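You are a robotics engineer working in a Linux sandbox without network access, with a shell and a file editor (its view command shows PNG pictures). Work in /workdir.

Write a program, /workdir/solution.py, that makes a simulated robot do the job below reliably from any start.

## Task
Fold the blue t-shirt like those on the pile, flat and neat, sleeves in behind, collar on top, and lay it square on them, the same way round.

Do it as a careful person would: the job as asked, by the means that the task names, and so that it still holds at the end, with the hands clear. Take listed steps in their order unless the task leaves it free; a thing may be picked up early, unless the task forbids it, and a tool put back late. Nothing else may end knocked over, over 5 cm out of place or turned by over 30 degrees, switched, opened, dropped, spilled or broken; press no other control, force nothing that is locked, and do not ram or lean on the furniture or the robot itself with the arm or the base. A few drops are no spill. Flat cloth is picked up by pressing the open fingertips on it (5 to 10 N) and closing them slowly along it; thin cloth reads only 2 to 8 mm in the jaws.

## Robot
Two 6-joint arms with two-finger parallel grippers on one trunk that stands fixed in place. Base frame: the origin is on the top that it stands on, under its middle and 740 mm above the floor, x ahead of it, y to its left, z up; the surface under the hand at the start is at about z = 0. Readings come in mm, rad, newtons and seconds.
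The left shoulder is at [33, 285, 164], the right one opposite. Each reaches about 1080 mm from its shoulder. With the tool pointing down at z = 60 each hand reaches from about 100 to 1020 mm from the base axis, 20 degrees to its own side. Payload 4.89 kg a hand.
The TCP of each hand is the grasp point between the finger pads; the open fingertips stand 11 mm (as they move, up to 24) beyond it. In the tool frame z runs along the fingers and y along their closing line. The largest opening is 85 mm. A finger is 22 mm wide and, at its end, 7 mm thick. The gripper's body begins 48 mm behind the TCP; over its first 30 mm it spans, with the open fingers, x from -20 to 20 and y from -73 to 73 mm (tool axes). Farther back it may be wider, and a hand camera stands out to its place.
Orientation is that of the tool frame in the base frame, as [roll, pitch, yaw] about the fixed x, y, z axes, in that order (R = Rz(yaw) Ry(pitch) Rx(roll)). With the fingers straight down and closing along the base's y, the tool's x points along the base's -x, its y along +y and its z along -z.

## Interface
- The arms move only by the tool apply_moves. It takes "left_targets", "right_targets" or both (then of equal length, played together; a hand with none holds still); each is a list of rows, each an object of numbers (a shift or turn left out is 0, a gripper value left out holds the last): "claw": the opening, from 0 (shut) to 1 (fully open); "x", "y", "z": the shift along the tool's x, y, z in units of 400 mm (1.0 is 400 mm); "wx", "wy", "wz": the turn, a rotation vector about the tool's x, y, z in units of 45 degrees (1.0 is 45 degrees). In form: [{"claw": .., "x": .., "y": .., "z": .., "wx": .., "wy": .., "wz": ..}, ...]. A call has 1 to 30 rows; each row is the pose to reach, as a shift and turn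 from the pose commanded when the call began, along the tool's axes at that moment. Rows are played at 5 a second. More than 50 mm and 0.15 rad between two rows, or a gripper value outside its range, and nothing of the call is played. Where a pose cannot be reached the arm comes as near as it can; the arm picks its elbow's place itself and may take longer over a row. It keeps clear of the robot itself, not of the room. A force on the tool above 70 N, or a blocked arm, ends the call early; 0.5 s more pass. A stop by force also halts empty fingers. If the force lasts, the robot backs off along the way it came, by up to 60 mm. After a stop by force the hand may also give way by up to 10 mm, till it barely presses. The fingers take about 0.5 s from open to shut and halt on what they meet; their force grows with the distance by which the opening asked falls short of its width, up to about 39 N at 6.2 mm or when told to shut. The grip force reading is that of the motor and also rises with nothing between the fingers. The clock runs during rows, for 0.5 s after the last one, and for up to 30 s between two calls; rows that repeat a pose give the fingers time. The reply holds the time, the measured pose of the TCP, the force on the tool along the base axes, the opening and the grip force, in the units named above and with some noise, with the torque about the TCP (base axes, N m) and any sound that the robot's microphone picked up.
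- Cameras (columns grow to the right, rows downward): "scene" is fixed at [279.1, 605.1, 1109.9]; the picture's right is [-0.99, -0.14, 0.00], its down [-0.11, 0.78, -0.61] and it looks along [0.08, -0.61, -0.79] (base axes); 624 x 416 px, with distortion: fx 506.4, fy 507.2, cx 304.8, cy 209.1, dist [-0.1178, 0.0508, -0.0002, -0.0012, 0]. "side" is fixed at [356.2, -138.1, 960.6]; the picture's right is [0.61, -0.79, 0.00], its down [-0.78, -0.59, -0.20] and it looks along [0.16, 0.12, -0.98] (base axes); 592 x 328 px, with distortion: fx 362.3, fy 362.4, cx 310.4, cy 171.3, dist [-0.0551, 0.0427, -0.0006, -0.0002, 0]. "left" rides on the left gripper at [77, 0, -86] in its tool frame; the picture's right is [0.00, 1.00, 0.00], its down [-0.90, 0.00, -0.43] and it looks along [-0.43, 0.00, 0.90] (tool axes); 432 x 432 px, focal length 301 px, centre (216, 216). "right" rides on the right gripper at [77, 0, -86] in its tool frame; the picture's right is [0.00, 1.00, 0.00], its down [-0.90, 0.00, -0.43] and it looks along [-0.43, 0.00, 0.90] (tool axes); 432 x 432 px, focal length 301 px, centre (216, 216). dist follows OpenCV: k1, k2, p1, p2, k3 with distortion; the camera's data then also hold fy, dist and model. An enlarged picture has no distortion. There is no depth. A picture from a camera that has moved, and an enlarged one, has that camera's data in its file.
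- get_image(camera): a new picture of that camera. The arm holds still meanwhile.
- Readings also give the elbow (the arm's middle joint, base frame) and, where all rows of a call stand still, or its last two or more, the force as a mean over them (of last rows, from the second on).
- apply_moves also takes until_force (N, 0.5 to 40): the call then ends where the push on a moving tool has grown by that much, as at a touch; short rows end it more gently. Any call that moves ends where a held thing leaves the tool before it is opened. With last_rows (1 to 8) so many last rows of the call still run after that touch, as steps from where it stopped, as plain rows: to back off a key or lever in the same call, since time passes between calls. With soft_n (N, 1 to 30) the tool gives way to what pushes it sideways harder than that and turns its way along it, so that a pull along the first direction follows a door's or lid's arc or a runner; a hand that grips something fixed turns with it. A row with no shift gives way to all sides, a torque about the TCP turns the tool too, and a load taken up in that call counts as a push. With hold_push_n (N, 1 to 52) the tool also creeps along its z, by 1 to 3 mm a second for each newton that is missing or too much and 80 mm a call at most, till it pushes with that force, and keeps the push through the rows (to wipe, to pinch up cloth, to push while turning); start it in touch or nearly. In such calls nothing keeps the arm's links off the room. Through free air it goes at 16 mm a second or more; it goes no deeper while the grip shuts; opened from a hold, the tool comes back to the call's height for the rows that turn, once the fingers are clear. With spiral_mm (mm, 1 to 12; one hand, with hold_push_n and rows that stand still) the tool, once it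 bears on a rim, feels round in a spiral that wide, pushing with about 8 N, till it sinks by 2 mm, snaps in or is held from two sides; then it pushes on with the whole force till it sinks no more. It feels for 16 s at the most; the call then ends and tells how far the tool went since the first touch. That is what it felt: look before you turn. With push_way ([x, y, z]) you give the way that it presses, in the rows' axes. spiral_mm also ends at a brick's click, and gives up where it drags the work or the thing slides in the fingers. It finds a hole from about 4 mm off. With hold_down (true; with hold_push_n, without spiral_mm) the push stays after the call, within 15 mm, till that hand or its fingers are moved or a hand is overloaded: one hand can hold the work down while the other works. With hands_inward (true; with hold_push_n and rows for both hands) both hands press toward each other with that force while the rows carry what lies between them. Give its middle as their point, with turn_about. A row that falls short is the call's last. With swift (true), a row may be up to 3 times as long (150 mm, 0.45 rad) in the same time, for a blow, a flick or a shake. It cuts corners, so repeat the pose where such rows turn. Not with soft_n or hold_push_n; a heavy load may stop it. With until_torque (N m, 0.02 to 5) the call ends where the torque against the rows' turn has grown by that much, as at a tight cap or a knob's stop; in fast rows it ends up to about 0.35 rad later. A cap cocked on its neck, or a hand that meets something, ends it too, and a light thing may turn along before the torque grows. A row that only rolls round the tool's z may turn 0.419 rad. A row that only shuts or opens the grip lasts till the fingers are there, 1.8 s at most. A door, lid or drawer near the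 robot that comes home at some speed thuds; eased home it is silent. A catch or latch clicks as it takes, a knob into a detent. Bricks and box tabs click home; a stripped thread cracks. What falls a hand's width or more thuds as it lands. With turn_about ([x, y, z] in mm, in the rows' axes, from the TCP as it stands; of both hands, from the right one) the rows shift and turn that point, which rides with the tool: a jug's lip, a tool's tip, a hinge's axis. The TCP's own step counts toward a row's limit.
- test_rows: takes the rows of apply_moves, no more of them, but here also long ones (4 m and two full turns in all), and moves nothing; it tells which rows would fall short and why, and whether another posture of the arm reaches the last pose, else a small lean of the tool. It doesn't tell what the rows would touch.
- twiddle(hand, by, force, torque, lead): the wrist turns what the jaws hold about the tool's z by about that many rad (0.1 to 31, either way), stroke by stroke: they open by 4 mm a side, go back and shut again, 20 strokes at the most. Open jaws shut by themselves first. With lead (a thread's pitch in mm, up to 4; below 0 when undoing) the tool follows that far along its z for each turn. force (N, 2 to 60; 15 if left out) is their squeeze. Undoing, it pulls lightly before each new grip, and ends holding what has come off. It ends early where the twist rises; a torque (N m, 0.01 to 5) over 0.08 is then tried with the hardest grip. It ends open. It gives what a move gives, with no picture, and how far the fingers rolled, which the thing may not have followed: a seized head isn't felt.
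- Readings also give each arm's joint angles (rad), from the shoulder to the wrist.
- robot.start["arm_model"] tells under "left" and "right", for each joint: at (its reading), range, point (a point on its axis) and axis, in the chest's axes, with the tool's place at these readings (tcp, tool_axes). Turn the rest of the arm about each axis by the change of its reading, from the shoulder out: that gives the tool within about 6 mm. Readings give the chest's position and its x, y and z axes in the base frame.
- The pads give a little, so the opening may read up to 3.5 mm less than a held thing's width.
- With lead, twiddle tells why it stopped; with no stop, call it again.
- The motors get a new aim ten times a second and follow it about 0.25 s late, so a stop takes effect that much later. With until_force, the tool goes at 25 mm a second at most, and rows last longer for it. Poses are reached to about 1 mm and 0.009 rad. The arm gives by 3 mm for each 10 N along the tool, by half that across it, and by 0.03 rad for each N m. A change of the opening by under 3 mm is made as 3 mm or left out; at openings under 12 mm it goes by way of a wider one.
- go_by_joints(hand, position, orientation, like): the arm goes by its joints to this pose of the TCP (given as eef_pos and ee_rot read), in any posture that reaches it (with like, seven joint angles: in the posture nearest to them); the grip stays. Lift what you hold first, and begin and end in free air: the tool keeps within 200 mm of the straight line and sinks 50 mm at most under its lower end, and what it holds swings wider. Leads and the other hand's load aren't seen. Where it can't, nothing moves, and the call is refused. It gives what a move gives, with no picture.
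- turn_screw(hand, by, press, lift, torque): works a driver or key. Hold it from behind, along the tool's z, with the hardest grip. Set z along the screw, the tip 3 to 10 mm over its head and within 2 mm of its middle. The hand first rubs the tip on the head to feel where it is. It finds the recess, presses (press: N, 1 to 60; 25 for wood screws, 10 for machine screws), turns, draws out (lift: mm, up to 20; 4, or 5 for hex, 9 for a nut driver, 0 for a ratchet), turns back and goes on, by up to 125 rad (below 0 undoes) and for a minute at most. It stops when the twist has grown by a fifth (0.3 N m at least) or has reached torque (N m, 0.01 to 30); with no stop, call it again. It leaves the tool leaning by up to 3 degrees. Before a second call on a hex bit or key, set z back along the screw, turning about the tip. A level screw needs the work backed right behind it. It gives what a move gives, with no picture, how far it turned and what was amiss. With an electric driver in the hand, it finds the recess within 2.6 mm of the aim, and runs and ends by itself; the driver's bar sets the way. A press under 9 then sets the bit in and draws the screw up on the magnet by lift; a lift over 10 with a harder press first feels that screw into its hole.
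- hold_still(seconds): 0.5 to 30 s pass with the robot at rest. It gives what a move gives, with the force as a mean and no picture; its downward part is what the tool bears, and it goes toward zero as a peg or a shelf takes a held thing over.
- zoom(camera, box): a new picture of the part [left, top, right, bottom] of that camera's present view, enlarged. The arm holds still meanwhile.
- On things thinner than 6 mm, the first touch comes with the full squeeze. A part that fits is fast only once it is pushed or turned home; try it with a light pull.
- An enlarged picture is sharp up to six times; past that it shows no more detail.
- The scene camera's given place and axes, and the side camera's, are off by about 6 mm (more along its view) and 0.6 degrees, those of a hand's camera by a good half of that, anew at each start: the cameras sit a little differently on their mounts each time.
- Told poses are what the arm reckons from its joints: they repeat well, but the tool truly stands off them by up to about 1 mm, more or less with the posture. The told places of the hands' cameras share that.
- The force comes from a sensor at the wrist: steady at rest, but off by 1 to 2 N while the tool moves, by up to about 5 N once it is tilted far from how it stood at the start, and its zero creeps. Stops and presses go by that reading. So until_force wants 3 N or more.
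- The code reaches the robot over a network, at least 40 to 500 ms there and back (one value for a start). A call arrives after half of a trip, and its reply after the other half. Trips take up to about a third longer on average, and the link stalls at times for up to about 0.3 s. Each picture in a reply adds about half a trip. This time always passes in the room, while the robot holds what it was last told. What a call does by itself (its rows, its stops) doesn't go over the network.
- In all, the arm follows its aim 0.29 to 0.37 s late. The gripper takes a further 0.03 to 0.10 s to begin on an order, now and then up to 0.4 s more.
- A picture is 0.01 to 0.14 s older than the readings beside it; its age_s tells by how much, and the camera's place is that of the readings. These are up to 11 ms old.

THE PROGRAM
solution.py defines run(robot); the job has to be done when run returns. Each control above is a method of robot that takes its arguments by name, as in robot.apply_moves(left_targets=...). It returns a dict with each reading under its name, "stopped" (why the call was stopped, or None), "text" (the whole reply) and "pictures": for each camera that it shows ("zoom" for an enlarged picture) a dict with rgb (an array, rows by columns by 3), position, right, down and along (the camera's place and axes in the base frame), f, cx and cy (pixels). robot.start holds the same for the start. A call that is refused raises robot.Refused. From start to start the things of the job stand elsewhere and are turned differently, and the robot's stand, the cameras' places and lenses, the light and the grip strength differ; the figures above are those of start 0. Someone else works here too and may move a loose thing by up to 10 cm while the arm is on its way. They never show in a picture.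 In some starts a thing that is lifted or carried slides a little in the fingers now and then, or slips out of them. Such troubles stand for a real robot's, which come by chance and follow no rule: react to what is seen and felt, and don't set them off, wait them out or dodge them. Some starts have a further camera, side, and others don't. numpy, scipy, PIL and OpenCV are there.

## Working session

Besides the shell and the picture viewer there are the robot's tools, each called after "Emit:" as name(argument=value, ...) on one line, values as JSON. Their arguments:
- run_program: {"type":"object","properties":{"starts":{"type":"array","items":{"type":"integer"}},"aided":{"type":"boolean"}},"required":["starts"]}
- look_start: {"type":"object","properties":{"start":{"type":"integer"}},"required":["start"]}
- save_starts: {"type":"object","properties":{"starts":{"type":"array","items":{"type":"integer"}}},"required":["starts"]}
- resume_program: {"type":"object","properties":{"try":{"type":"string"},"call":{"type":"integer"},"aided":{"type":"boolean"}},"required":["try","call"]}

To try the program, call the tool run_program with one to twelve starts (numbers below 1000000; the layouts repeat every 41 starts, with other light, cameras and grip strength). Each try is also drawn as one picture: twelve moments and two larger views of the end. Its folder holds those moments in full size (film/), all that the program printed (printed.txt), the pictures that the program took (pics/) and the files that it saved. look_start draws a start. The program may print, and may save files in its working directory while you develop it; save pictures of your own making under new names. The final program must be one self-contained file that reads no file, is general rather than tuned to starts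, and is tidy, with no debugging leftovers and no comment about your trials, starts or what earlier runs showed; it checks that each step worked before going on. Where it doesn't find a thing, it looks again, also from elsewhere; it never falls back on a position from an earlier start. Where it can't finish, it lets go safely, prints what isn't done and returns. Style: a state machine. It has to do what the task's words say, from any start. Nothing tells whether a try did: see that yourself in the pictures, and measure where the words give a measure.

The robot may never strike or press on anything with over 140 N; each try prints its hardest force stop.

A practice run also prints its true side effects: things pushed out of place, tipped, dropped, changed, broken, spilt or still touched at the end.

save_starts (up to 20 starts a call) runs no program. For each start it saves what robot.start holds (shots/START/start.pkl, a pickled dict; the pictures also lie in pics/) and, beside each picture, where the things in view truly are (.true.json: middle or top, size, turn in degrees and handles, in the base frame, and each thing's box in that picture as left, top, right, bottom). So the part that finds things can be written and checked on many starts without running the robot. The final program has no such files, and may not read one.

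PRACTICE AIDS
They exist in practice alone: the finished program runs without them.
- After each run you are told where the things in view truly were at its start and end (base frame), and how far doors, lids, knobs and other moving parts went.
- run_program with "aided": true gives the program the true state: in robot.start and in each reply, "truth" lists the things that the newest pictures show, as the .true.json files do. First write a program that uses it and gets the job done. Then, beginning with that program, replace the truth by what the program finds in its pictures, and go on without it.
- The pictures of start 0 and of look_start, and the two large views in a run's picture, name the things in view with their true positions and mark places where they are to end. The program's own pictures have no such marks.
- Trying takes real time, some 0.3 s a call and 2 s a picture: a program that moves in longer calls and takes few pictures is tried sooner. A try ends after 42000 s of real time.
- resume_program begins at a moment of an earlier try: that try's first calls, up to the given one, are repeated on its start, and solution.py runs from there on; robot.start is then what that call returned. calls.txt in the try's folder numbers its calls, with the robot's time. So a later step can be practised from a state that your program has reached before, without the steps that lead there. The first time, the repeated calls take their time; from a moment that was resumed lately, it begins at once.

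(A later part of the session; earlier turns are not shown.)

```bash
cd /workdir && cat src/d_planning.py
```

```text
# ---------------------------------------------------------------- planning

class Arm:
    """One arm with its elbow up, as capsules, for many poses at once."""
    # base, shoulder, upper arm, elbow, forearm, three wrist links, knuckles, camera, fingers
    RADII = np.array([62., 62, 50, 55, 40, 41, 41, 42, 30, 28, 14])
    WRIST, TOOL = 100., 242.

    def __init__(self, start, hand):
        model = start["arm_model"][hand]
        self.base, shoulder, _, elbow, wrist, mid_wrist, _ = np.array(model["point"]) + start["chest position"]
        self.side = -1. if hand == "left" else 1.
        normal = unit(shoulder - self.base)
        self.offsets = [(point - self.base) @ normal for point in (shoulder, elbow, mid_wrist)]
        self.upper, self.fore = (length(np.cross(link, normal)) for link in (elbow - shoulder, wrist - elbow))
        self.shortest = math.sqrt(self.upper ** 2 + self.fore ** 2
                                  + 2 * self.upper * self.fore * math.cos(model["range"][3][1]))
        self.twist_limit = model["range"][6][1]

    def solve(self, poses):
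        """The capsules along a path of poses, and the margins to the arm's limits, the last joint's last."""
        tcp, axes = tool_frames(poses)
        x, y, z = axes[..., 0], axes[..., 1], axes[..., 2]
        out_shoulder, out_elbow, out_wrist = self.offsets
        flange = tcp - self.TOOL * z
        level = (flange - self.base)[..., :2]
        bearing = np.arctan2(level[..., 1], level[..., 0]) - self.side * np.arcsin(np.minimum(out_wrist / length(level), 1))
        normal = self.side * way(np.degrees(bearing) + 90)
        bent = np.cross(z, normal) * self.side
        ahead = unit(bent)
        mid_wrist = flange - self.WRIST * ahead
        span = mid_wrist - self.base - out_wrist * normal
        reach = length(span)
        along = (reach ** 2 + self.upper ** 2 - self.fore ** 2) / (2 * reach)
        aside = np.sqrt(np.maximum(self.upper ** 2 - along ** 2, 0))
        knee = self.base + unit(span) * along[..., None] + np.cross(unit(span), normal) * self.side * aside[..., None]
        twist = np.unwrap(np.arctan2(dot(np.cross(ahead, x), z), -dot(ahead, x)), axis=-1)

        base = np.broadcast_to(self.base, tcp.shape)
        shoulder, elbow = base + out_shoulder * normal, knee + out_elbow * normal
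        wrist = base + span + out_elbow * normal
        links = [(base - 110 * UP, base + 15 * UP), (base + 38 * normal, shoulder + 15 * normal),
                 (shoulder, knee + out_shoulder * normal), (elbow + 20 * normal, elbow + 140 * normal), (elbow, wrist),
                 (wrist - 20 * normal, mid_wrist), (mid_wrist - 20 * ahead, flange), (flange - 20 * z, tcp - 100 * z),
                 (tcp - 72 * z - 40 * y, tcp - 72 * z + 40 * y), (tcp + 80 * x - 88 * z, tcp + 45 * x - 115 * z),
                 (tcp - 50 * z, tcp + 10 * z)]
        margins = [self.upper + self.fore - 8 - reach, reach - self.shortest, length(level) - out_wrist - 25,
                   (length(bent) - 0.4) * 200, (self.twist_limit - 0.03 - np.abs(twist)) * 200]
        return np.stack([np.stack(link, -2) for link in links], -3), np.stack(margins, -1)


@dataclass
class Plan:
    path: np.ndarray
    cost: float
    margin: float
    senses: np.ndarray = None


class Planner:
    """Bends wished-for paths till the arms can follow them, clear of each other and of the room."""
    POST = np.array([[[0., 0., 0.], [0., 0., 900.]]])
    PARKED = np.array([[330., 480., 330., 0., 0., 90.], [330., -480., 330., 0., 0., 90.]])
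    SLACK = 10.
    SELF_GAP = 22.

    def __init__(self, start):
        self.arms = [Arm(start, hand) for hand in HANDS]
        self.wall = None
        self.pile = None

    def height_over_things(self, points):
        """The distance of the points from the table and from the pile."""
        if self.pile is None:
            return points[..., 2]
        aside, above = self.pile.outside(points), points[..., 2] - self.pile.top
        from_pile = np.hypot(np.maximum(aside, 0), np.maximum(above, 0)) + np.minimum(np.maximum(aside, above), 0)
        return np.minimum(points[..., 2], from_pile)

    def margins(self, path, lowest=None, load=None):
        """All that must stay above 0, per stance. load is the length of cloth hanging from the hands."""
        radii, parts, arms = Arm.RADII, [], []
        for k, arm in enumerate(self.arms):
            links, limits = arm.solve(path[..., k, :])
            arms.append(links)
            parts += [limits,
                      link_gaps(links[..., 5:, :, :], radii[5:], links[..., :3, :, :], radii[:3]) - self.SELF_GAP,
                      link_gaps(links[..., 2:, :, :], radii[2:], self.POST, 22.) - 15,
                      self.height_over_things(links[..., 4:10, :, :]).min(-1) - radii[4:10]]
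            if self.wall is not None:
                parts.append(self.wall[1] - (links[..., 3:, :, :] @ self.wall[0]).max(-1) - radii[3:] - 10)
        parts.append(link_gaps(arms[0], radii, arms[1], radii) - self.SELF_GAP)
        tips = path[..., :3]
        if lowest is not None:
            parts.append(self.height_over_things(tips) - lowest)
        if load is not None:
            hooks = np.stack([tips[..., 0, :], tips.mean(-2), tips[..., 1, :]], -2)
            cloth = np.stack([hooks, hooks - load * UP], -2)
            for links in arms:
                parts.append(link_gaps(cloth, [0.] * 3, links[..., :3, :, :], radii[:3]))
            parts.append(link_gaps(cloth, [0.] * 3, self.POST, 22.) - 10)
        return np.concatenate(parts, -1)

    def bend(self, wished, give, sway=0., **limits):
        """The path nearest to the wished one that keeps all margins.

        give is the leeway of each number of the path, sway that of both hands together: shift and turn.
        """
        rows = len(wished)
        leeway = np.hstack([np.broadcast_to(give, wished.shape).reshape(rows, 12), np.broadcast_to(sway, (rows, 4))])
        free = np.flatnonzero(leeway.max(0))
        leeway = np.maximum(leeway[:, free], 1e-3)
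        steps = np.diff(np.eye(rows), axis=0)
        stiffness = np.diag(leeway.ravel() ** -2.) + 8 * np.kron(steps.T @ steps, np.diag(leeway.max(0) ** -2.))

        def bent(changes):
            full = np.zeros(changes.shape[:-1] + (16,))
            full[..., free] = changes
            path = wished + full[..., :12].reshape(full.shape[:-1] + (2, 6))
            middle = path[..., :3].mean(-2, keepdims=True)
            path[..., :3] = middle + full[..., None, 12:15] + turned(path[..., :3] - middle, full[..., 15:])
            path[..., 5] += full[..., 15:]
            return path

        def cost(changes, margins):
            return changes.ravel() @ stiffness @ changes.ravel() + (np.maximum(self.SLACK - margins, 0) ** 2).sum()

        changes = np.zeros(leeway.shape)
        margins = self.margins(wished, **limits)
        for _ in range(25):
            lack = np.maximum(self.SLACK - margins, 0)
            if not lack.any():
                break
            slopes = (self.margins(bent(changes + 0.2 * np.eye(len(free))[:, None]), **limits) - margins) / 0.2 * (lack > 0)
            curvature = stiffness + block_diag(*np.einsum("irk,jrk->rij", slopes, slopes))
            pull = np.einsum("irk,rk->ri", slopes, lack).ravel() - stiffness @ changes.ravel()
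            trials = changes + np.linalg.solve(curvature, pull).reshape(changes.shape) * np.reshape([1, .5, .2, .05], (-1, 1, 1))
            before = cost(changes, margins)
            best = min(zip(trials, self.margins(bent(trials), **limits)), key=lambda trial: cost(*trial))
            if cost(*best) < before:
                changes, margins = best
            if cost(changes, margins) > 0.99 * before:
                break
        return Plan(bent(changes), cost(changes, margins), margins.min())

    def route(self, start, goal):
        """A path through free air, direct or with one hand or both drawn back on the way."""
        goal = goal.copy()
        shares = np.linspace(0, 1, 24)
        for k, arm in enumerate(self.arms):
            ends = [np.append(goal[k, :5], start[k, 5] + wrap(goal[k, 5] - start[k, 5]) + turn) for turn in (0, -360, 360)]
            goal[k] = max(ends, key=lambda end: min(arm.solve(sample(np.array([start[k], end]), shares))[1][-1, -1], 0))
        lowest = min(45., self.height_over_things(np.array([start, goal])[..., :3]).min() - self.SLACK)
        allowed = np.minimum(self.margins(np.array([start]), lowest), self.margins(np.array([goal]), lowest)).clip(None, 0) - 1
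        for aside in ([], [0], [1], [0, 1]):
            middle = (start + goal) / 2
            middle[:, 2] += np.minimum(0.3 * length(goal[:, :2] - start[:, :2]), np.maximum(260 - middle[:, 2], 0))
            middle[aside, :5] = self.PARKED[aside, :5]
            legs = np.abs(np.diff([start, middle, goal], axis=0))
            count = int(max(length(legs[..., :3]).max() / 45, legs[..., 3:].max() / 9, 2)) + 1
            wished = sample(np.array([start, middle, goal]), np.linspace(0, 2, 2 * count + 1))
            give = np.tile([120., 120., 80., 20., 20., 30.], (len(wished), 2, 1))
            give[[0, -1]] = 0
            path = self.bend(wished, give, lowest=lowest).path
            if (self.margins(sample(path, np.linspace(0, len(path) - 1, 2 * len(path) - 1)), lowest) >= allowed).all():
                return path
        raise Setback("no free way for the arms")

    def viewpoint(self, point, height, present, hands=(0, 1), headings=VIEW_HEADINGS, leeway=15.):
        """A stance with one hand's camera looking straight down from over the point, and that hand."""
        options = []
        for k, heading in itertools.product(hands, headings):
            wished, give = self.PARKED.copy(), np.tile([80., 80., 60., 20., 20., 30.], (2, 1))
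            angles = np.array([CAMERA_TILT, 0., heading])
            camera = point + height * UP - 0.11 * height * way(heading + 90)
            wished[k] = np.append(camera - tool_axes(angles) @ CAMERA_FROM_TIPS, angles)
            give[k] = leeway, leeway, 15, 3, 3, 15
            plan = self.bend(wished[None], give, lowest=60.)
            effort = length(point - self.arms[k].base) / 200 + abs(wrap(heading - present[k, 5])) / 120
            options.append((plan.cost + effort, plan, k))
        _, plan, k = min(options, key=lambda option: option[0])
        if plan.margin < 0:
            raise Setback("no place to look from")
        return plan.path[0], k

    def handling(self, tracks, give, sway=0., **limits):
        """The best way for the two hands to follow two tracks, each with its heading toward the cloth's edge."""
        plans = []
        for order, senses in itertools.product(([0, 1], [1, 0]), itertools.product((1, -1), repeat=2)):
            wished, senses = tracks[:, order].copy(), np.array(senses)
            wished[..., 4] *= senses
            wished[..., 5] += 90 - 90 * senses
            lack = np.maximum(self.SLACK - self.margins(wished, **limits), 0)
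            plans.append(((lack ** 2).sum(), wished, senses))
        best = None
        for tried, (_, wished, senses) in enumerate(sorted(plans, key=lambda plan: plan[0])):
            if tried >= 4 and best.margin >= 0:
                break
            plan = replace(self.bend(wished, give, sway, **limits), senses=senses)
            if best is None or (plan.margin < 0, plan.cost) < (best.margin < 0, best.cost):
                best = plan
        return best
```

```bash
cd /workdir && cat src/e_body.py src/z_hooks.py src/y_variant.py
```

```text
# ---------------------------------------------------------------- moving

class Body:
    """The robot, moved by paths of stances."""
    ROWS_PER_CALL = 24
    TURN_PER_ROW = 0.125
    EMPTY_BELOW = 1.2

    def __init__(self, robot):
        self.robot = robot
        self.reading = robot.start
        self.mounts = {}

    def read(self, name):
        return np.array([self.reading[f"{hand}_{name}"] for hand in HANDS], float)

    def frames(self):
        return self.read("eef_pos"), Rotation.from_euler("xyz", self.read("ee_rot")).as_matrix()

    def stance(self):
        tcp, axes = self.frames()
        angles = Rotation.from_matrix(axes @ TOOL_DOWN.T).as_euler("xyz", degrees=True)
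        return np.hstack([tcp + FINGER_REACH * axes[..., 2], angles])

    def holding(self):
        return self.read("opening") > self.EMPTY_BELOW

    def look(self, camera):
        return View(self.robot.get_image(camera=camera)["pictures"][camera], self.mounts.get(camera, np.zeros(6)))

    def play(self, path, openings, step=45., **options):
        """Moves through the stances, with one opening for each of them or one for all."""
        start = self.stance()
        start[:, 5] = path[0, :, 5] + wrap(start[:, 5] - path[0, :, 5])
        keys = np.concatenate([[start], path])
        tcp, axes = tool_frames(keys)
        shifts = length(np.diff(tcp, axis=0)).max(1)
        turns = np.arccos(np.minimum(((axes[1:] * axes[:-1]).sum((-2, -1)) - 1) / 2, 1)).max(1)
        counts = np.ceil(np.maximum(shifts / step, turns / self.TURN_PER_ROW) + 1e-6).astype(int)
        stances = sample(keys, np.concatenate([k + np.arange(1, n + 1) / n for k, n in enumerate(counts)]))
        openings = np.repeat(np.broadcast_to(openings, len(path)), counts)
        for rows in np.array_split(np.arange(len(stances)), math.ceil(len(stances) / self.ROWS_PER_CALL)):
            self.call(stances[rows], openings[rows], options)

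    def call(self, stances, openings, options):
        (tcp, axes), (goal_tcp, goal_axes) = self.frames(), tool_frames(stances)
        targets = {}
        for k, hand in enumerate(HANDS):
            shifts = (goal_tcp[:, k] - tcp[k]) @ axes[k] / 400
            turns = Rotation.from_matrix(axes[k].T @ goal_axes[:, k]).as_rotvec() / (math.pi / 4)
            rows = np.column_stack([shifts, turns, np.clip(openings / FULL_OPENING, 0, 1)])
            targets[f"{hand}_targets"] = [dict(zip(("x", "y", "z", "wx", "wy", "wz", "claw"), row)) for row in rows.tolist()]
        try:
            self.reading = self.robot.apply_moves(**targets, **options)
        except self.robot.Refused as refusal:
            raise Setback(f"a move was refused: {refusal}") from refusal
        if self.reading["stopped"]:
            raise Setback(f"a move was stopped: {self.reading['stopped']}")
        if length(self.read("eef_pos") - goal_tcp[-1]).max() > (30 if "hold_push_n" in options else 15):
            raise Setback("a move fell short")

    def pinch(self, grips, senses, opening, drop, push):
        """Presses the open fingertips on the cloth and sweeps the outer ones up to the inner ones.

        The hands lean so that the outer fingertips stay lower than the inner ones by drop.
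        """
        def jaws(inner, width):
            leaning = inner.copy()
            leaning[:, 4] += senses * (jaw_lean(width, drop) - jaw_lean(0, drop))
            return spread(leaning, senses, width)

        self.play(np.array([jaws(raised(grips, 5 + drop), opening)]), opening, step=22.)
        self.play(np.array([self.stance()] * 3), opening, hold_push_n=push)
        pressed = grips.copy()
        pressed[:, :3] += (self.stance() - jaws(grips, opening))[:, :3]
        rows = np.arange(1, math.ceil((opening - 5) / 5.5) + 2)
        widths = np.maximum(opening - 5.5 * rows, 5)
        orders = np.clip(opening - 5.5 * (rows - 1.3), 0, opening)
        self.play(np.array([jaws(pressed, width) for width in widths]), np.where(orders < 12, 0, orders), hold_push_n=push)

    def release(self, opened_stance, opening, rows):
        """Opens the jaws over so many rows, on the way to a stance."""
        start, held = self.stance(), self.read("opening").mean()
        start[:, 5] = opened_stance[:, 5] + wrap(start[:, 5] - opened_stance[:, 5])
        ticks = np.arange(1, rows + 3)
        orders = held + (opening - held) * np.clip((ticks - 1.3) / rows, 0, 1)
        self.play(sample(np.array([start, opened_stance]), np.minimum(ticks / rows, 1)), np.where(orders < 12, 0, orders))


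def jaw_lean(opening, drop):
    """The lean that sets the outer fingertip lower than the inner one by drop."""
    return math.degrees(math.asin(min(drop / (opening + FINGER_THICKNESS), 0.24)))



# ================================================================ development hooks
import time
_T0 = time.time()
_N = [0]
np.set_printoptions(precision=1, suppress=True, linewidth=200)
def _desc(s):
    if s is None: return None
    out = f"o {s.origin[:2]} h {wrap(s.heading):.1f} " + str({k: tuple(np.round(v).astype(int).tolist()) for k, v in s.creases.items()})
    if ACROSS in s.creases:
        m, h, l, w = s.box(); out += f" box {m[:2]} {h:.1f} {l:.0f}x{w:.0f} top {s.top:.1f}"
    return out
def _truth(rep, piles=False):
    tr = rep.get("truth")
    if not tr: return
    for t in (tr["things"] if isinstance(tr, dict) and "things" in tr else tr):
        if t.get("name") == "blue t-shirt":
            print("      TRUTH", {k: np.array(t[k]).astype(int).tolist() for k in ("corners", "top_z", "neck") if k in t})
        elif piles: print("      TRUTH", t.get("centre"), t.get("yaw"))
_call, _look = Body.call, Body.look
def call(self, stances, openings, options):
    _N[0] += 1
    try: _call(self, stances, openings, options)
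    finally:
        err = self.read("eef_pos") - tool_frames(stances)[0][-1]; st = self.stance()
        print(f"  [{_N[0]}] t={self.reading['t']} w={time.time()-_T0:.0f} n={len(stances)} {'P' if options else ''} L{st[0].round().astype(int)} R{st[1].round().astype(int)} err {err[0]}{err[1]} open {self.read('opening')} Fz {self.read('ft_force')[:, 2]}", flush=True)
        extra = [l for l in self.reading["text"].splitlines() if l.split(":")[0] not in self.robot.start and l.strip()]
        if extra: print("      TEXT", [l[:200] for l in extra[:3]])
def look(self, camera):
    _N[0] += 1
    rep = self.robot.get_image(camera=camera); self.last_image = rep
    print(f"  [{_N[0]}] look {camera} w={time.time()-_T0:.0f}", flush=True)
    return View(rep["pictures"][camera], self.mounts.get(camera, np.zeros(6)))
Body.call, Body.look = call, look
def _wrap(name):
    f = getattr(Job, name)
    def g(self):
        print(f"== {name}", flush=True)
        state = f(self)
        if name in ("survey", "measure_pile", "stack"): print("   pile", _desc(self.pile))
        if name in ("survey", "inspect"): print("   shirt", _desc(self.shirt))
        if name == "calibrate": print("   mounts", {h: np.round(m, 2).tolist() for h, m in self.body.mounts.items()})
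        if name == "inspect": print("   misfit", np.percentile(self.shirt.outside(self.edges), [0.5, 5, 50, 95, 99.5]))
        if name in ("inspect", "verify", "measure_pile"): _truth(self.body.last_image, name != "inspect")
        return state
    setattr(Job, name, g)
for _n in "survey calibrate measure_pile inspect fold_side fold_across stack verify recover".split(): _wrap(_n)
_handling = Planner.handling
def handling(self, *a, **k):
    p = _handling(self, *a, **k); print(f"   plan cost {p.cost:.0f} margin {p.margin:.0f} senses {p.senses}"); return p
Planner.handling = handling
_points = outline_points
def outline_points(shirt, views, ignore=None, within=150.):
    p = _points(shirt, views, ignore, within)
    if len(views) == 2 and len(p): print("   close-up", len(p), np.percentile(shirt.outside(p), [5, 30, 50, 70, 95]))
    return p
VARIANT = {}
_run = run
def run(robot):
    key = int(round(robot.start["left_eef_pos"][0] * 10))
    VARIANT.update(choose(key)); print("VARIANT", VARIANT)
    _run(robot)
def choose(key): return dict(release=int(key % 3 != 0))
```

```bash
cd /workdir && cat src/f_job.py
```

```text
# ---------------------------------------------------------------- the ways of the cloth

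HOVER = 70.
FOLD_LEAN = 38.
SWEEP_LEAN = 8.
SIDE_GRIPS = ((326., 224., 14.), (22., 136., 5.))     # u, v, and how far short of its mirror image it is laid
CROSS_FOLD_TAKES = 36.
GRIP_FROM_CREASE = 17.


@dataclass
class Handling:
    """A wished-for way of both hands: a stance over the cloth, those that hold it, and three that leave it."""
    tracks: np.ndarray
    give: np.ndarray
    pinch_opening: float
    pinch_drop: float
    release_opening: float
    release_rows: int
    sway: np.ndarray = 0.
    load: float = None


def poses_at(points, heading, pitch=0.):
    points, heading, pitch = np.broadcast_arrays(points, np.asarray(heading)[..., None], np.asarray(pitch)[..., None])
    return np.concatenate([points, 0 * pitch[..., :1], pitch[..., :1], heading[..., :1]], -1)


def with_approach(held, opening, let_go, drawn_off):
    """Puts the stance over the cloth before a held path, and those that leave the cloth after it."""
    over = raised(spread(held[0], [1, 1], opening), HOVER)
    return np.concatenate([[over], held, [let_go, drawn_off, raised(drawn_off, HOVER)]])


def fold_over(grips, ends, heading, sweep):
    """Takes the cloth at the grips and lays it over to the ends; heading points to the edge that is taken.

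    As the jaws open they come upright, and the outer fingers sweep the curled edge out flat.
    """
    opening = 34.
    span = length(ends - grips)[:, None]
    angles = np.linspace(0, math.pi, int(span.max() / 25) + 8)[:, None, None]
    points = grips + 3 * UP + (ends - grips - 3 * UP) * (1 - np.cos(angles)) / 2 + 0.375 * span * np.sin(angles) * UP
    held = poses_at(points, heading, -FOLD_LEAN * angles[..., 0] / math.pi)
    let_go = spread(poses_at(ends + 4 * UP + 6 * way(heading), heading, -SWEEP_LEAN), [-1, -1], opening)
    if VARIANT["release"] == 0:
        let_go = spread(held[-1], [1, 1], 36.)
    drawn_off = let_go - np.append(sweep * way(heading), [0, 0, 0])
    tracks = with_approach(held, opening, let_go, drawn_off)
    give = np.tile([0., 0., 0., 9., 6., 4.], (len(tracks), 2, 1))
    give[:2, :, 4] = 0
    give[-3:-1, :, 4] = 2
    give[-1, :, :3] = 15
    return Handling(tracks, give, opening, 0., opening, 5)


def side_fold(shirt, side, half_width):
    grips = np.array([shirt.at(u, side * v) for u, v, _ in SIDE_GRIPS])
    ends = np.array([shirt.at(u, side * (2 * half_width - v + short)) for u, v, short in SIDE_GRIPS])
    return fold_over(grips, ends + np.outer([14. + 6 * len(shirt.creases), 12.], UP), shirt.heading + 90 * side, 60.)


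def cross_fold(shirt, top_length):
    grip_u = 403.
    end_u = 2 * (COLLAR_U - top_length) - grip_u - CROSS_FOLD_TAKES
    half = np.mean([shirt.half_width(side, grip_u) for side in (1, -1)]) - GRIP_FROM_CREASE
    grips, ends = (np.array([shirt.at(u, (shirt.half_width(1, u) - shirt.half_width(-1, u)) / 2 + side * half)
                             for side in (1, -1)]) for u in (grip_u, end_u))
    return fold_over(grips, ends + 22 * UP, heading_of(grips[0] - ends[0]), 60.)


def stacking(packet, edge, pile):
    """Takes the folded shirt by its collar end, hangs it over the pile and lays it down, folded end first."""
    middle, heading, size, width = packet.box()
    pile_middle, pile_heading, _, _ = pile.box()
    ahead, goal_ahead = way(heading), way(pile_heading)
    inner = (edge - middle) @ ahead - 39
    hang = inner + size / 2
    grips = middle + inner * ahead + np.outer([1, -1], way(heading + 90)) * (width / 2 - GRIP_FROM_CREASE)

    start = grips.mean(0)
    quarter = np.linspace(0, math.pi / 2, 8)[:, None]
    lift = start - 60 * ahead * (1 - np.cos(quarter)) + (3 + hang * np.sin(quarter)) * UP
    foot = pile_middle - size / 2 * goal_ahead + pile.top * UP
    high = pile.top + hang + 35
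    turn = wrap(pile_heading - heading)
    stops = np.array([lift[-1], lift[-1] * (1, 1, 0) + high * UP, pile_middle + high * UP, foot * (1, 1, 0) + high * UP])
    count = int(max(length(stops[2] - stops[1]) / 40, abs(turn) / 7, 2)) + 1
    ticks = np.concatenate([[1 / 3, 2 / 3], np.linspace(1, 2, count + 1), [2 + 1 / 3, 2 + 2 / 3, 3]])
    quarter = np.linspace(0, math.pi / 2, 12)[:, None]
    lay = (foot + hang * goal_ahead * (0.25 * (1 - np.cos(quarter)) + 0.75 * np.sin(quarter))
           + (14 + (hang - 19) * (0.75 * np.cos(quarter) + 0.25 * (1 - np.sin(quarter)))) * UP)

    centres = np.vstack([lift, sample(stops, ticks), lay])
    turns = turn * np.concatenate([np.zeros(len(lift)), np.clip(ticks - 1, 0, 1), np.ones(len(lay))])
    pitches = np.full(len(centres), jaw_lean(0, 6.))
    pitches[-len(lay):] = np.linspace(pitches[0], 0, len(lay))
    points = centres[:, None] + turned(grips - start, turns[:, None])
    held = poses_at(points, (heading + turns)[:, None], pitches[:, None])
    let_go = spread(held[-1], [1, 1], 60.)
    tracks = with_approach(held, 46., let_go, raised(let_go, 25.))

    give = np.tile([0., 0., 0., 9., 14., 4.], (len(tracks), 2, 1))
    give[:2, :, 4] = 0
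    give[-6:-2, :, 4] = 4
    sway = np.zeros((len(tracks), 4))
    sway[1 + len(lift):-3 - len(lay)] = 50, 50, 8, 15
    sway[-4 - len(lay):-5] = 5, 5, 0, 1
    return Handling(tracks, give, 46., 6., 60., 3, sway, hang)


# ---------------------------------------------------------------- the job

class State(Enum):
    SURVEY = auto()
    CALIBRATE = auto()
    MEASURE_PILE = auto()
    INSPECT = auto()
    FOLD_SIDE = auto()
    FOLD_ACROSS = auto()
    STACK = auto()
    VERIFY = auto()
    RECOVER = auto()
    DONE = auto()


class Job:
    LOOKOUTS = [((400., 250.), (400., -250.)), ((300., 420.), (260., -160.)), ((300., 120.), (300., -520.))]
    MOST_SETBACKS = 6
    MOST_HANDLINGS = 10

    def __init__(self, robot):
        self.body = Body(robot)
        self.planner = Planner(robot.start)
        self.fixed_cameras = [name for name in robot.start["pictures"] if name not in HANDS]
        self.planner.wall = find_wall([View(robot.start["pictures"][hand]) for hand in HANDS])
        self.shirt = self.pile = self.edges = None
        self.setbacks = self.handlings = 0
        self.undone = "the shirt and the pile have not been found"

    def run(self, state=State.SURVEY):
        steps = {State.SURVEY: self.survey, State.CALIBRATE: self.calibrate, State.MEASURE_PILE: self.measure_pile,
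                 State.INSPECT: self.inspect, State.FOLD_SIDE: self.fold_side, State.FOLD_ACROSS: self.fold_across,
                 State.STACK: self.stack, State.VERIFY: self.verify, State.RECOVER: self.recover}
        while state is not State.DONE:
            try:
                state = steps[state]()
            except Setback as setback:
                print(f"{state.name}: {setback}")
                self.setbacks += 1
                state = State.RECOVER if self.setbacks <= self.MOST_SETBACKS + 1 else State.DONE
        print(f"Not done: {self.undone}." if self.undone else "The shirt lies folded on the pile.")

    # states

    def survey(self):
        """Finds the pile and the shirt roughly, from more places if need be."""
        views = []
        for spots in self.LOOKOUTS:
            wished = np.array([[(*spot, 420., CAMERA_TILT, 0., 90.) for spot in spots]])
            self.travel(self.planner.bend(wished, np.array([60., 60., 30., 8., 8., 30.])).path[0])
            views += [self.body.look(camera) for camera in (*HANDS, *self.fixed_cameras)]
            chart = Chart(views, 55.)
            pile = chart.search(shirt_folded(*PACKET, top=60.))[1]
            if chart.shows(pile):
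                chart = Chart(views, ignore=pile)
                shirt = max(self.candidates(chart), key=lambda found: found[0])[1]
                if chart.shows(shirt):
                    self.shirt, self.pile = shirt, pile
                    return State.MEASURE_PILE if self.body.mounts or self.handlings or self.setbacks > 1 else State.CALIBRATE
        raise Setback("the shirt or the pile is not in sight")

    def calibrate(self):
        """Learns how the hands' cameras sit, from two views of the flat shirt with each."""
        views = []
        for k, arm in enumerate(self.planner.arms):
            point = self.shirt.middle() + 80 * way(heading_of(arm.base - self.shirt.middle()))
            headings = VIEW_HEADINGS
            for height in (480., 330.):
                stance, _ = self.planner.viewpoint(point, height, self.body.stance(), [k], headings, 50.)
                self.travel(stance)
                views.append((k, self.body.look(HANDS[k])))
                headings = [heading for heading in VIEW_HEADINGS if abs(wrap(heading - stance[k, 5])) > 70]
        mounts = fit_mounts(self.shirt, views)
        if mounts is None:
            raise Setback("the views of the shirt disagree")
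        self.body.mounts = dict(zip(HANDS, mounts))
        return State.MEASURE_PILE

    def measure_pile(self):
        """Takes the pile's height from two views, then its outline."""
        middle = self.pile.middle()
        stance, k = self.planner.viewpoint(middle, 400., self.body.stance())
        aside = stance.copy()
        aside[k, :3] += 110 * min((way(stance[k, 5] + turn) for turn in (0, 180)), key=lambda v: length(middle + v - (400, 0, 0)))
        views = []
        for goal in (self.planner.bend(aside[None], np.array([30., 30., 15., 2., 2., 2.])).path[0], stance):
            self.travel(goal)
            views.append(self.body.look(HANDS[k]))
        top = print_height(views, self.pile.at(PRINT_U, 0) + self.pile.top * UP)
        if top is None or not 10 < top < 200:
            self.pile = None
            raise Setback("the pile is not where it was seen")
        self.pile = replace(self.pile, top=top)
        self.locate_pile(views[-1])
        return State.INSPECT

    def inspect(self):
        """Looks at the shirt from above, and chooses the next step by the folds that it has."""
        height = 380. if ACROSS in self.shirt.creases else 520.
        for _ in range(3):
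            expected = self.shirt.middle()
            view = self.look_down(expected, height)
            chart = Chart([view], ignore=self.pile)
            shirt = max(self.candidates(chart), key=lambda found: found[0])[1]
            if not chart.shows(shirt):
                self.pile = None
                raise Setback("the shirt is not where it was seen")
            self.shirt = fit_shirt(shirt, outline_points(shirt, [view], self.pile))
            if length(self.shirt.middle() - expected) < 60:
                break
        self.edges = outline_points(self.shirt, [view], self.pile)
        if ACROSS in self.shirt.creases:
            self.undone = "the folded shirt is not on the pile"
            return State.STACK
        self.undone = "the shirt is not folded"
        return State.FOLD_ACROSS if len(self.shirt.creases) == 2 else State.FOLD_SIDE

    def fold_side(self):
        """Folds one side and its sleeve in, the one farther from the robot first."""
        side = max((side for side in (1, -1) if side not in self.shirt.creases),
                   key=lambda side: length(self.shirt.at(200, 100 * side)))
        self.handle(side_fold(self.shirt, side, self.pile.box()[3] / 2 + 1))
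        return State.INSPECT

    def fold_across(self):
        """Folds the shoulders over onto the hem, which brings the collar on top."""
        top_length = self.pile.box()[2] - 2
        if self.handle(cross_fold(self.shirt, top_length)):
            self.shirt = replace(shirt_folded(*PACKET), heading=self.shirt.heading + 180,
                                 origin=self.shirt.at(2 * (COLLAR_U - top_length) - 25, 0))
        return State.INSPECT

    def stack(self):
        self.locate_pile(self.look_down(self.pile.middle(), 400.))
        u, v = self.shirt.local(self.edges)
        grip_v = self.shirt.box()[3] / 2 - GRIP_FROM_CREASE
        edge = np.mean([np.percentile(u[(np.abs(v - side * grip_v) < 15) & (u > COLLAR_U - 70)], 80) for side in (1, -1)])
        if not self.handle(stacking(self.shirt, self.shirt.at(edge, 0), self.pile)):
            return State.INSPECT
        self.planner.pile = replace(self.pile, top=self.pile.top + 30)
        self.undone = "the shirt on the pile has not been checked"
        return State.VERIFY

    def verify(self):
        view = self.look_down(self.pile.middle(), 420.)
        stack = replace(self.pile, top=self.pile.top + 18)
        misfit = stack.outside(outline_points(stack, [view]))
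        self.undone = None if np.percentile(misfit, 99) < 25 else "the shirt does not lie square on the pile"
        return State.DONE

    def recover(self):
        """Lets go, backs off upward, and starts again from what is seen."""
        stance = self.body.stance()
        self.body.play(np.array([stance] * 3), 50.)
        self.body.play(np.array([raised(stance, max(150 - stance[:, 2].min(), 0))]), 50.)
        if self.setbacks > self.MOST_SETBACKS:
            return State.DONE
        return State.SURVEY if self.pile is None or self.planner.pile is None else State.INSPECT

    # looking

    def candidates(self, chart):
        """The best match of each stage of folding; once the shirt is known, about the way round that it lay."""
        if self.shirt is None:
            return [chart.search(shirt_folded())]
        found = []
        for stage in STAGES:
            heading = self.shirt.heading + 180 * ((ACROSS in stage) != (ACROSS in self.shirt.creases))
            found.append(chart.search(shirt_folded(*stage), heading + np.arange(-36, 37, 3)))
        return found

    def locate_pile(self, view):
        chart = Chart([view], self.pile.edge_height(), ignore=self.shirt)
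        pile = chart.search(shirt_folded(*PACKET, top=self.pile.top), self.pile.heading + np.arange(-45, 46, 3))[1]
        if not chart.shows(pile):
            self.pile = None
            raise Setback("the pile is not where it was seen")
        self.pile = self.planner.pile = fit_shirt(pile, outline_points(pile, [view], within=25.))

    def look_down(self, point, height):
        stance, k = self.planner.viewpoint(point, height, self.body.stance())
        self.travel(stance)
        return self.body.look(HANDS[k])

    def shirt_has_moved(self):
        """Compares the shirt's outline, as the hands see it from close by, with where it should be."""
        points = outline_points(self.shirt, [self.body.look(hand) for hand in HANDS], self.pile, within=110.)
        return len(points) < 50 or np.percentile(np.abs(self.shirt.outside(points)), 70) > 13

    # moving

    def travel(self, goal, opening=FULL_OPENING):
        self.body.play(self.planner.route(self.body.stance(), goal)[1:], opening, step=48.)

    def handle(self, handling):
        """Pinches the cloth, moves it and lets go. Tells whether it did, or found the shirt moved."""
        self.handlings += 1
        if self.handlings > self.MOST_HANDLINGS:
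            self.setbacks = self.MOST_SETBACKS
            raise Setback("the cloth does not follow")
        plan = self.planner.handling(handling.tracks, handling.give, handling.sway, load=handling.load)
        if plan.margin < -10:
            self.setbacks = self.MOST_SETBACKS
            raise Setback("the arms cannot reach")
        over, held, leave = plan.path[0], plan.path[1:-3], plan.path[-3:]
        self.travel(over, handling.pinch_opening)
        if self.shirt_has_moved():
            return False
        self.body.pinch(held[0], plan.senses, handling.pinch_opening, handling.pinch_drop, 7.)
        for part in (held[1:3], held[3:-2], held[-2:]):
            if not self.body.holding().all():
                raise Setback("a hand holds no cloth")
            self.body.play(part, 0.)
        self.body.release(leave[0], handling.release_opening, handling.release_rows)
        self.body.play(leave[1:2], handling.release_opening, step=14.)
        self.body.play(leave[2:], handling.release_opening)
        return True


def run(robot):
    Job(robot).run()
```

```bash
cd /workdir && cat src/c_vision.py
```

```text
# ---------------------------------------------------------------- seeing

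def grown(mask, pixels):
    size = 2 * pixels + 1
    return cv2.dilate(mask.astype(np.uint8), cv2.getStructuringElement(cv2.MORPH_ELLIPSE, (size, size))) > 0


def opened(mask, pixels):
    return grown(~grown(~mask, pixels), pixels)


def cast(position, rays, height):
    return position + rays * (height - position[2]) / rays[:, 2:]


class View:
    """One picture, sorted by colour into cloth, table and the rest.

    mount is how far the camera sits off its told place: a shift and a turn, in its own axes.
    """

    def __init__(self, picture, mount=np.zeros(6)):
        rgb = cv2.GaussianBlur(picture["rgb"].astype(np.float32), (0, 0), 0.8) + 4
        red, green, blue = np.log(rgb).transpose(2, 0, 1)
        tint = green - (red + blue) / 2
        self.blueness = blue - red
        self.brightness = rgb.mean(-1)
        self.cloth = opened((self.blueness > 0.15) & (tint < -0.12), 1)
        self.table = (self.blueness < -0.38) & (np.abs(tint) < 0.12)
        bluish = self.blueness > -0.08
        self.border = grown(bluish, 1) & grown(~bluish, 1) & grown(self.cloth, 3) & grown(self.table, 3)

        rows, columns = self.cloth.shape
        pixels = np.stack(np.meshgrid(np.arange(columns), np.arange(rows)), -1).astype(np.float32) + 0.5
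        lens = np.array([[picture["f"], 0, picture["cx"]], [0, picture.get("fy", picture["f"]), picture["cy"]], [0, 0, 1]])
        distortion = np.array(picture.get("dist", np.zeros(5)), float)
        slopes = cv2.undistortPoints(pixels.reshape(-1, 1, 2), lens, distortion).reshape(rows, columns, 2)
        self.sights = np.dstack([slopes, np.ones((rows, columns))])
        self.focal_length = picture["f"]
        self.told = np.array(picture["position"], float), np.array([picture[axis] for axis in ("right", "down", "along")], float)
        self.position, self.axes = self.camera(mount)

    def camera(self, mount):
        position, axes = self.told
        return position + mount[:3] @ axes, Rotation.from_rotvec(-mount[3:], degrees=True).as_matrix() @ axes

    def ground(self, mask, height=0.):
        """The points at this height that the masked pixels show."""
        rays = self.sights[mask] @ self.axes
        return cast(self.position, rays[rays[:, 2] < -0.25], height)

    def prints(self):
        """Masks of the white figures that are printed on cloth, the largest first."""
        if not self.cloth.any():
            return []
        white = (self.brightness > 1.7 * np.median(self.brightness[self.cloth])) & (np.abs(self.blueness + 0.1) < 0.27)
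        count, labels, stats, _ = cv2.connectedComponentsWithStats(white.astype(np.uint8))
        found = []
        for label in sorted(range(1, count), key=lambda k: -stats[k, cv2.CC_STAT_AREA])[:25]:
            mask = labels == label
            slant = -self.sights[mask].mean(0) @ self.axes[:, 2]
            area = mask.sum() * (self.position[2] / self.focal_length) ** 2 / max(slant, 0.25) ** 3
            if 1200 < area < 9000 and self.cloth[grown(mask, 4) & ~grown(mask, 2)].mean() > 0.65:
                found.append(mask)
        return found


class Chart:
    """What several views show of the table, on a coarse grid."""
    CELL = 8.
    X = np.arange(-500., 1150., CELL)
    Y = np.arange(-950., 950., CELL)

    def __init__(self, views, height=0., ignore=None):
        self.points = np.stack(np.meshgrid(self.X, self.Y, [0.], indexing="ij"), -1)[:, :, 0]
        self.cloth = np.zeros(self.points.shape[:2], np.float32)
        self.printed = self.cloth.copy()
        for view in views:
            white = np.logical_or.reduce(view.prints() + [np.zeros_like(view.cloth)])
            total, cloth, table, printed = (self.count(view.ground(mask, height)) for mask in
                                            (np.ones_like(white), view.cloth | white, view.table, white))
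            self.cloth += (cloth - table) / np.maximum(total, 1)
            self.printed += printed / np.maximum(total, 1)
        self.cloth, self.printed = np.clip(self.cloth, -1, 1), np.clip(self.printed, 0, 1)
        if ignore is not None:
            hidden = ignore.outside(self.points) < 35
            self.cloth[hidden], self.printed[hidden] = np.minimum(self.cloth[hidden], 0), 0

    def count(self, points):
        bins = [np.append(axis, axis[-1] + self.CELL) - self.CELL / 2 for axis in (self.X, self.Y)]
        return np.histogram2d(points[:, 0], points[:, 1], bins)[0]

    def search(self, shape, headings=range(0, 360, 5)):
        """The score of the best place for this shape, and the shirt at that place."""
        ticks = np.arange(-40, 41) * self.CELL
        patch = np.stack(np.meshgrid(ticks, ticks, [0.], indexing="ij"), -1)[:, :, 0]
        best = None
        for heading in headings:
            shirt = replace(shape, heading=heading)
            shirt = replace(shirt, origin=shirt.origin - shirt.middle())
            scores = self.correlate(self.cloth - 0.15, shirt.outside(patch) < 0)
            if ACROSS in shape.creases:
                scores += 5 * self.correlate(self.printed, length(patch - shirt.at(PRINT_U, 0)) < 45)
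            cell = np.unravel_index(scores.argmax(), scores.shape)
            if best is None or scores[cell] > best[0]:
                best = scores[cell], replace(shirt, origin=shirt.origin + self.points[cell])
        return best

    def shows(self, shirt):
        """Whether most of this shirt is seen where it is thought to be, with its print if that is on top."""
        inside = shirt.outside(self.points) < 0
        return np.maximum(self.cloth[inside], 0).mean() > 0.6 and (not shirt.top or self.printed[inside].sum() > 12)

    @staticmethod
    def correlate(chart, kernel):
        return cv2.filter2D(chart.astype(np.float32), -1, kernel.astype(np.float32), borderType=cv2.BORDER_CONSTANT)


def outline_points(shirt, views, ignore=None, within=150.):
    """The points of a cloth's border that the views show near this shirt."""
    points = np.vstack([view.ground(view.border, shirt.edge_height()) for view in views])
    distance = shirt.outside(points)
    keep = distance < within
    if ignore is not None:
        other = ignore.outside(points)
        keep &= (other > 60) | (other > distance + 10)
    return points[keep]


def fit_shirt(shirt, points):
    """Moves a shirt and its creases till its outline lies on the points."""
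    names = list(shirt.creases)
    middle = shirt.middle()

    def moved(change):
        creases = {name: tuple(shirt.creases[name] + change[3 + 2 * k:5 + 2 * k]) for k, name in enumerate(names)}
        return replace(shirt.moved(change[:3], middle), creases=creases)

    leeway = np.array([30., 30., 4.] + [6., 6.] * len(names))
    change = np.zeros(len(leeway))
    for scale in (14., 5.):
        change = least_squares(lambda c: np.append(moved(c).outside(points), 3 * c / leeway), change,
                               loss="cauchy", f_scale=scale, x_scale=leeway, max_nfev=30).x
    return moved(change)


def fit_mounts(shirt, views):
    """How the hands' cameras sit, from their views (hand, view) of the flat shirt; None if these disagree."""
    height, middle = shirt.edge_height(), shirt.middle()
    sights = []
    for _, view in views:
        border = view.sights[view.border]
        sights.append(border[np.abs(shirt.outside(cast(view.position, border @ view.axes, height))) < 35][::3])

    def misfits(change):
        placed = shirt.moved(change[12:], middle)
        cameras = [view.camera(change[6 * k:6 * k + 6]) for k, view in views]
        return [placed.outside(cast(position, border @ axes, height)) for (position, axes), border in zip(cameras, sights)]

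    leeway = np.array([4., 4., 4., 0.4, 0.4, 0.4] * 2 + [30., 30., 4.])
    change = np.zeros(len(leeway))
    for scale in (10., 2.):
        change = least_squares(lambda c: np.concatenate(misfits(c) + [2 * c / leeway]), change,
                               loss="soft_l1", f_scale=scale, x_scale=leeway, max_nfev=30).x
    if all(len(misfit) > 60 and np.median(np.abs(misfit)) < 2 for misfit in misfits(change)):
        return change[:12].reshape(2, 6)
    return None


def find_wall(views):
    """The table's edge that a wall stands behind, as its normal and distance; None if there is none."""
    points = []
    for view in views:
        across, down = np.abs(view.sights[..., 0]), view.sights[..., 1]
        clear = (down < 0.55) & ((down < 0.08) | (across < 0.26))
        pale = ~view.table & (np.abs(view.blueness + 0.08) < 0.27) & clear
        pale = grown(opened(pale, 4), 3)
        points.append(view.ground(view.table & grown(~view.table, 1) & pale & clear))
    points = np.vstack(points)
    best = 40, None
    for heading in np.arange(-100., 100., 0.5):
        counts, steps = np.histogram(points @ way(heading), np.arange(350., 1300., 4.))
        counts = np.convolve(counts, np.ones(3), "same")
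        if counts.max() > best[0]:
            best = counts.max(), (way(heading), steps[counts.argmax()] + 2)
    return best[1]


def print_height(views, near):
    """The height of the print near this point, from where the views' lines of sight cross."""
    normal, target = np.zeros((3, 3)), np.zeros(3)
    for view in views:
        masks = [mask for mask in view.prints() if length(view.ground(mask, near[2]).mean(0) - near) < 90]
        if not masks:
            return None
        ray = unit(view.ground(masks[0], near[2]).mean(0) - view.position)
        across = np.eye(3) - np.outer(ray, ray)
        normal, target = normal + across, target + across @ view.position
    return np.linalg.solve(normal, target)[2]
```

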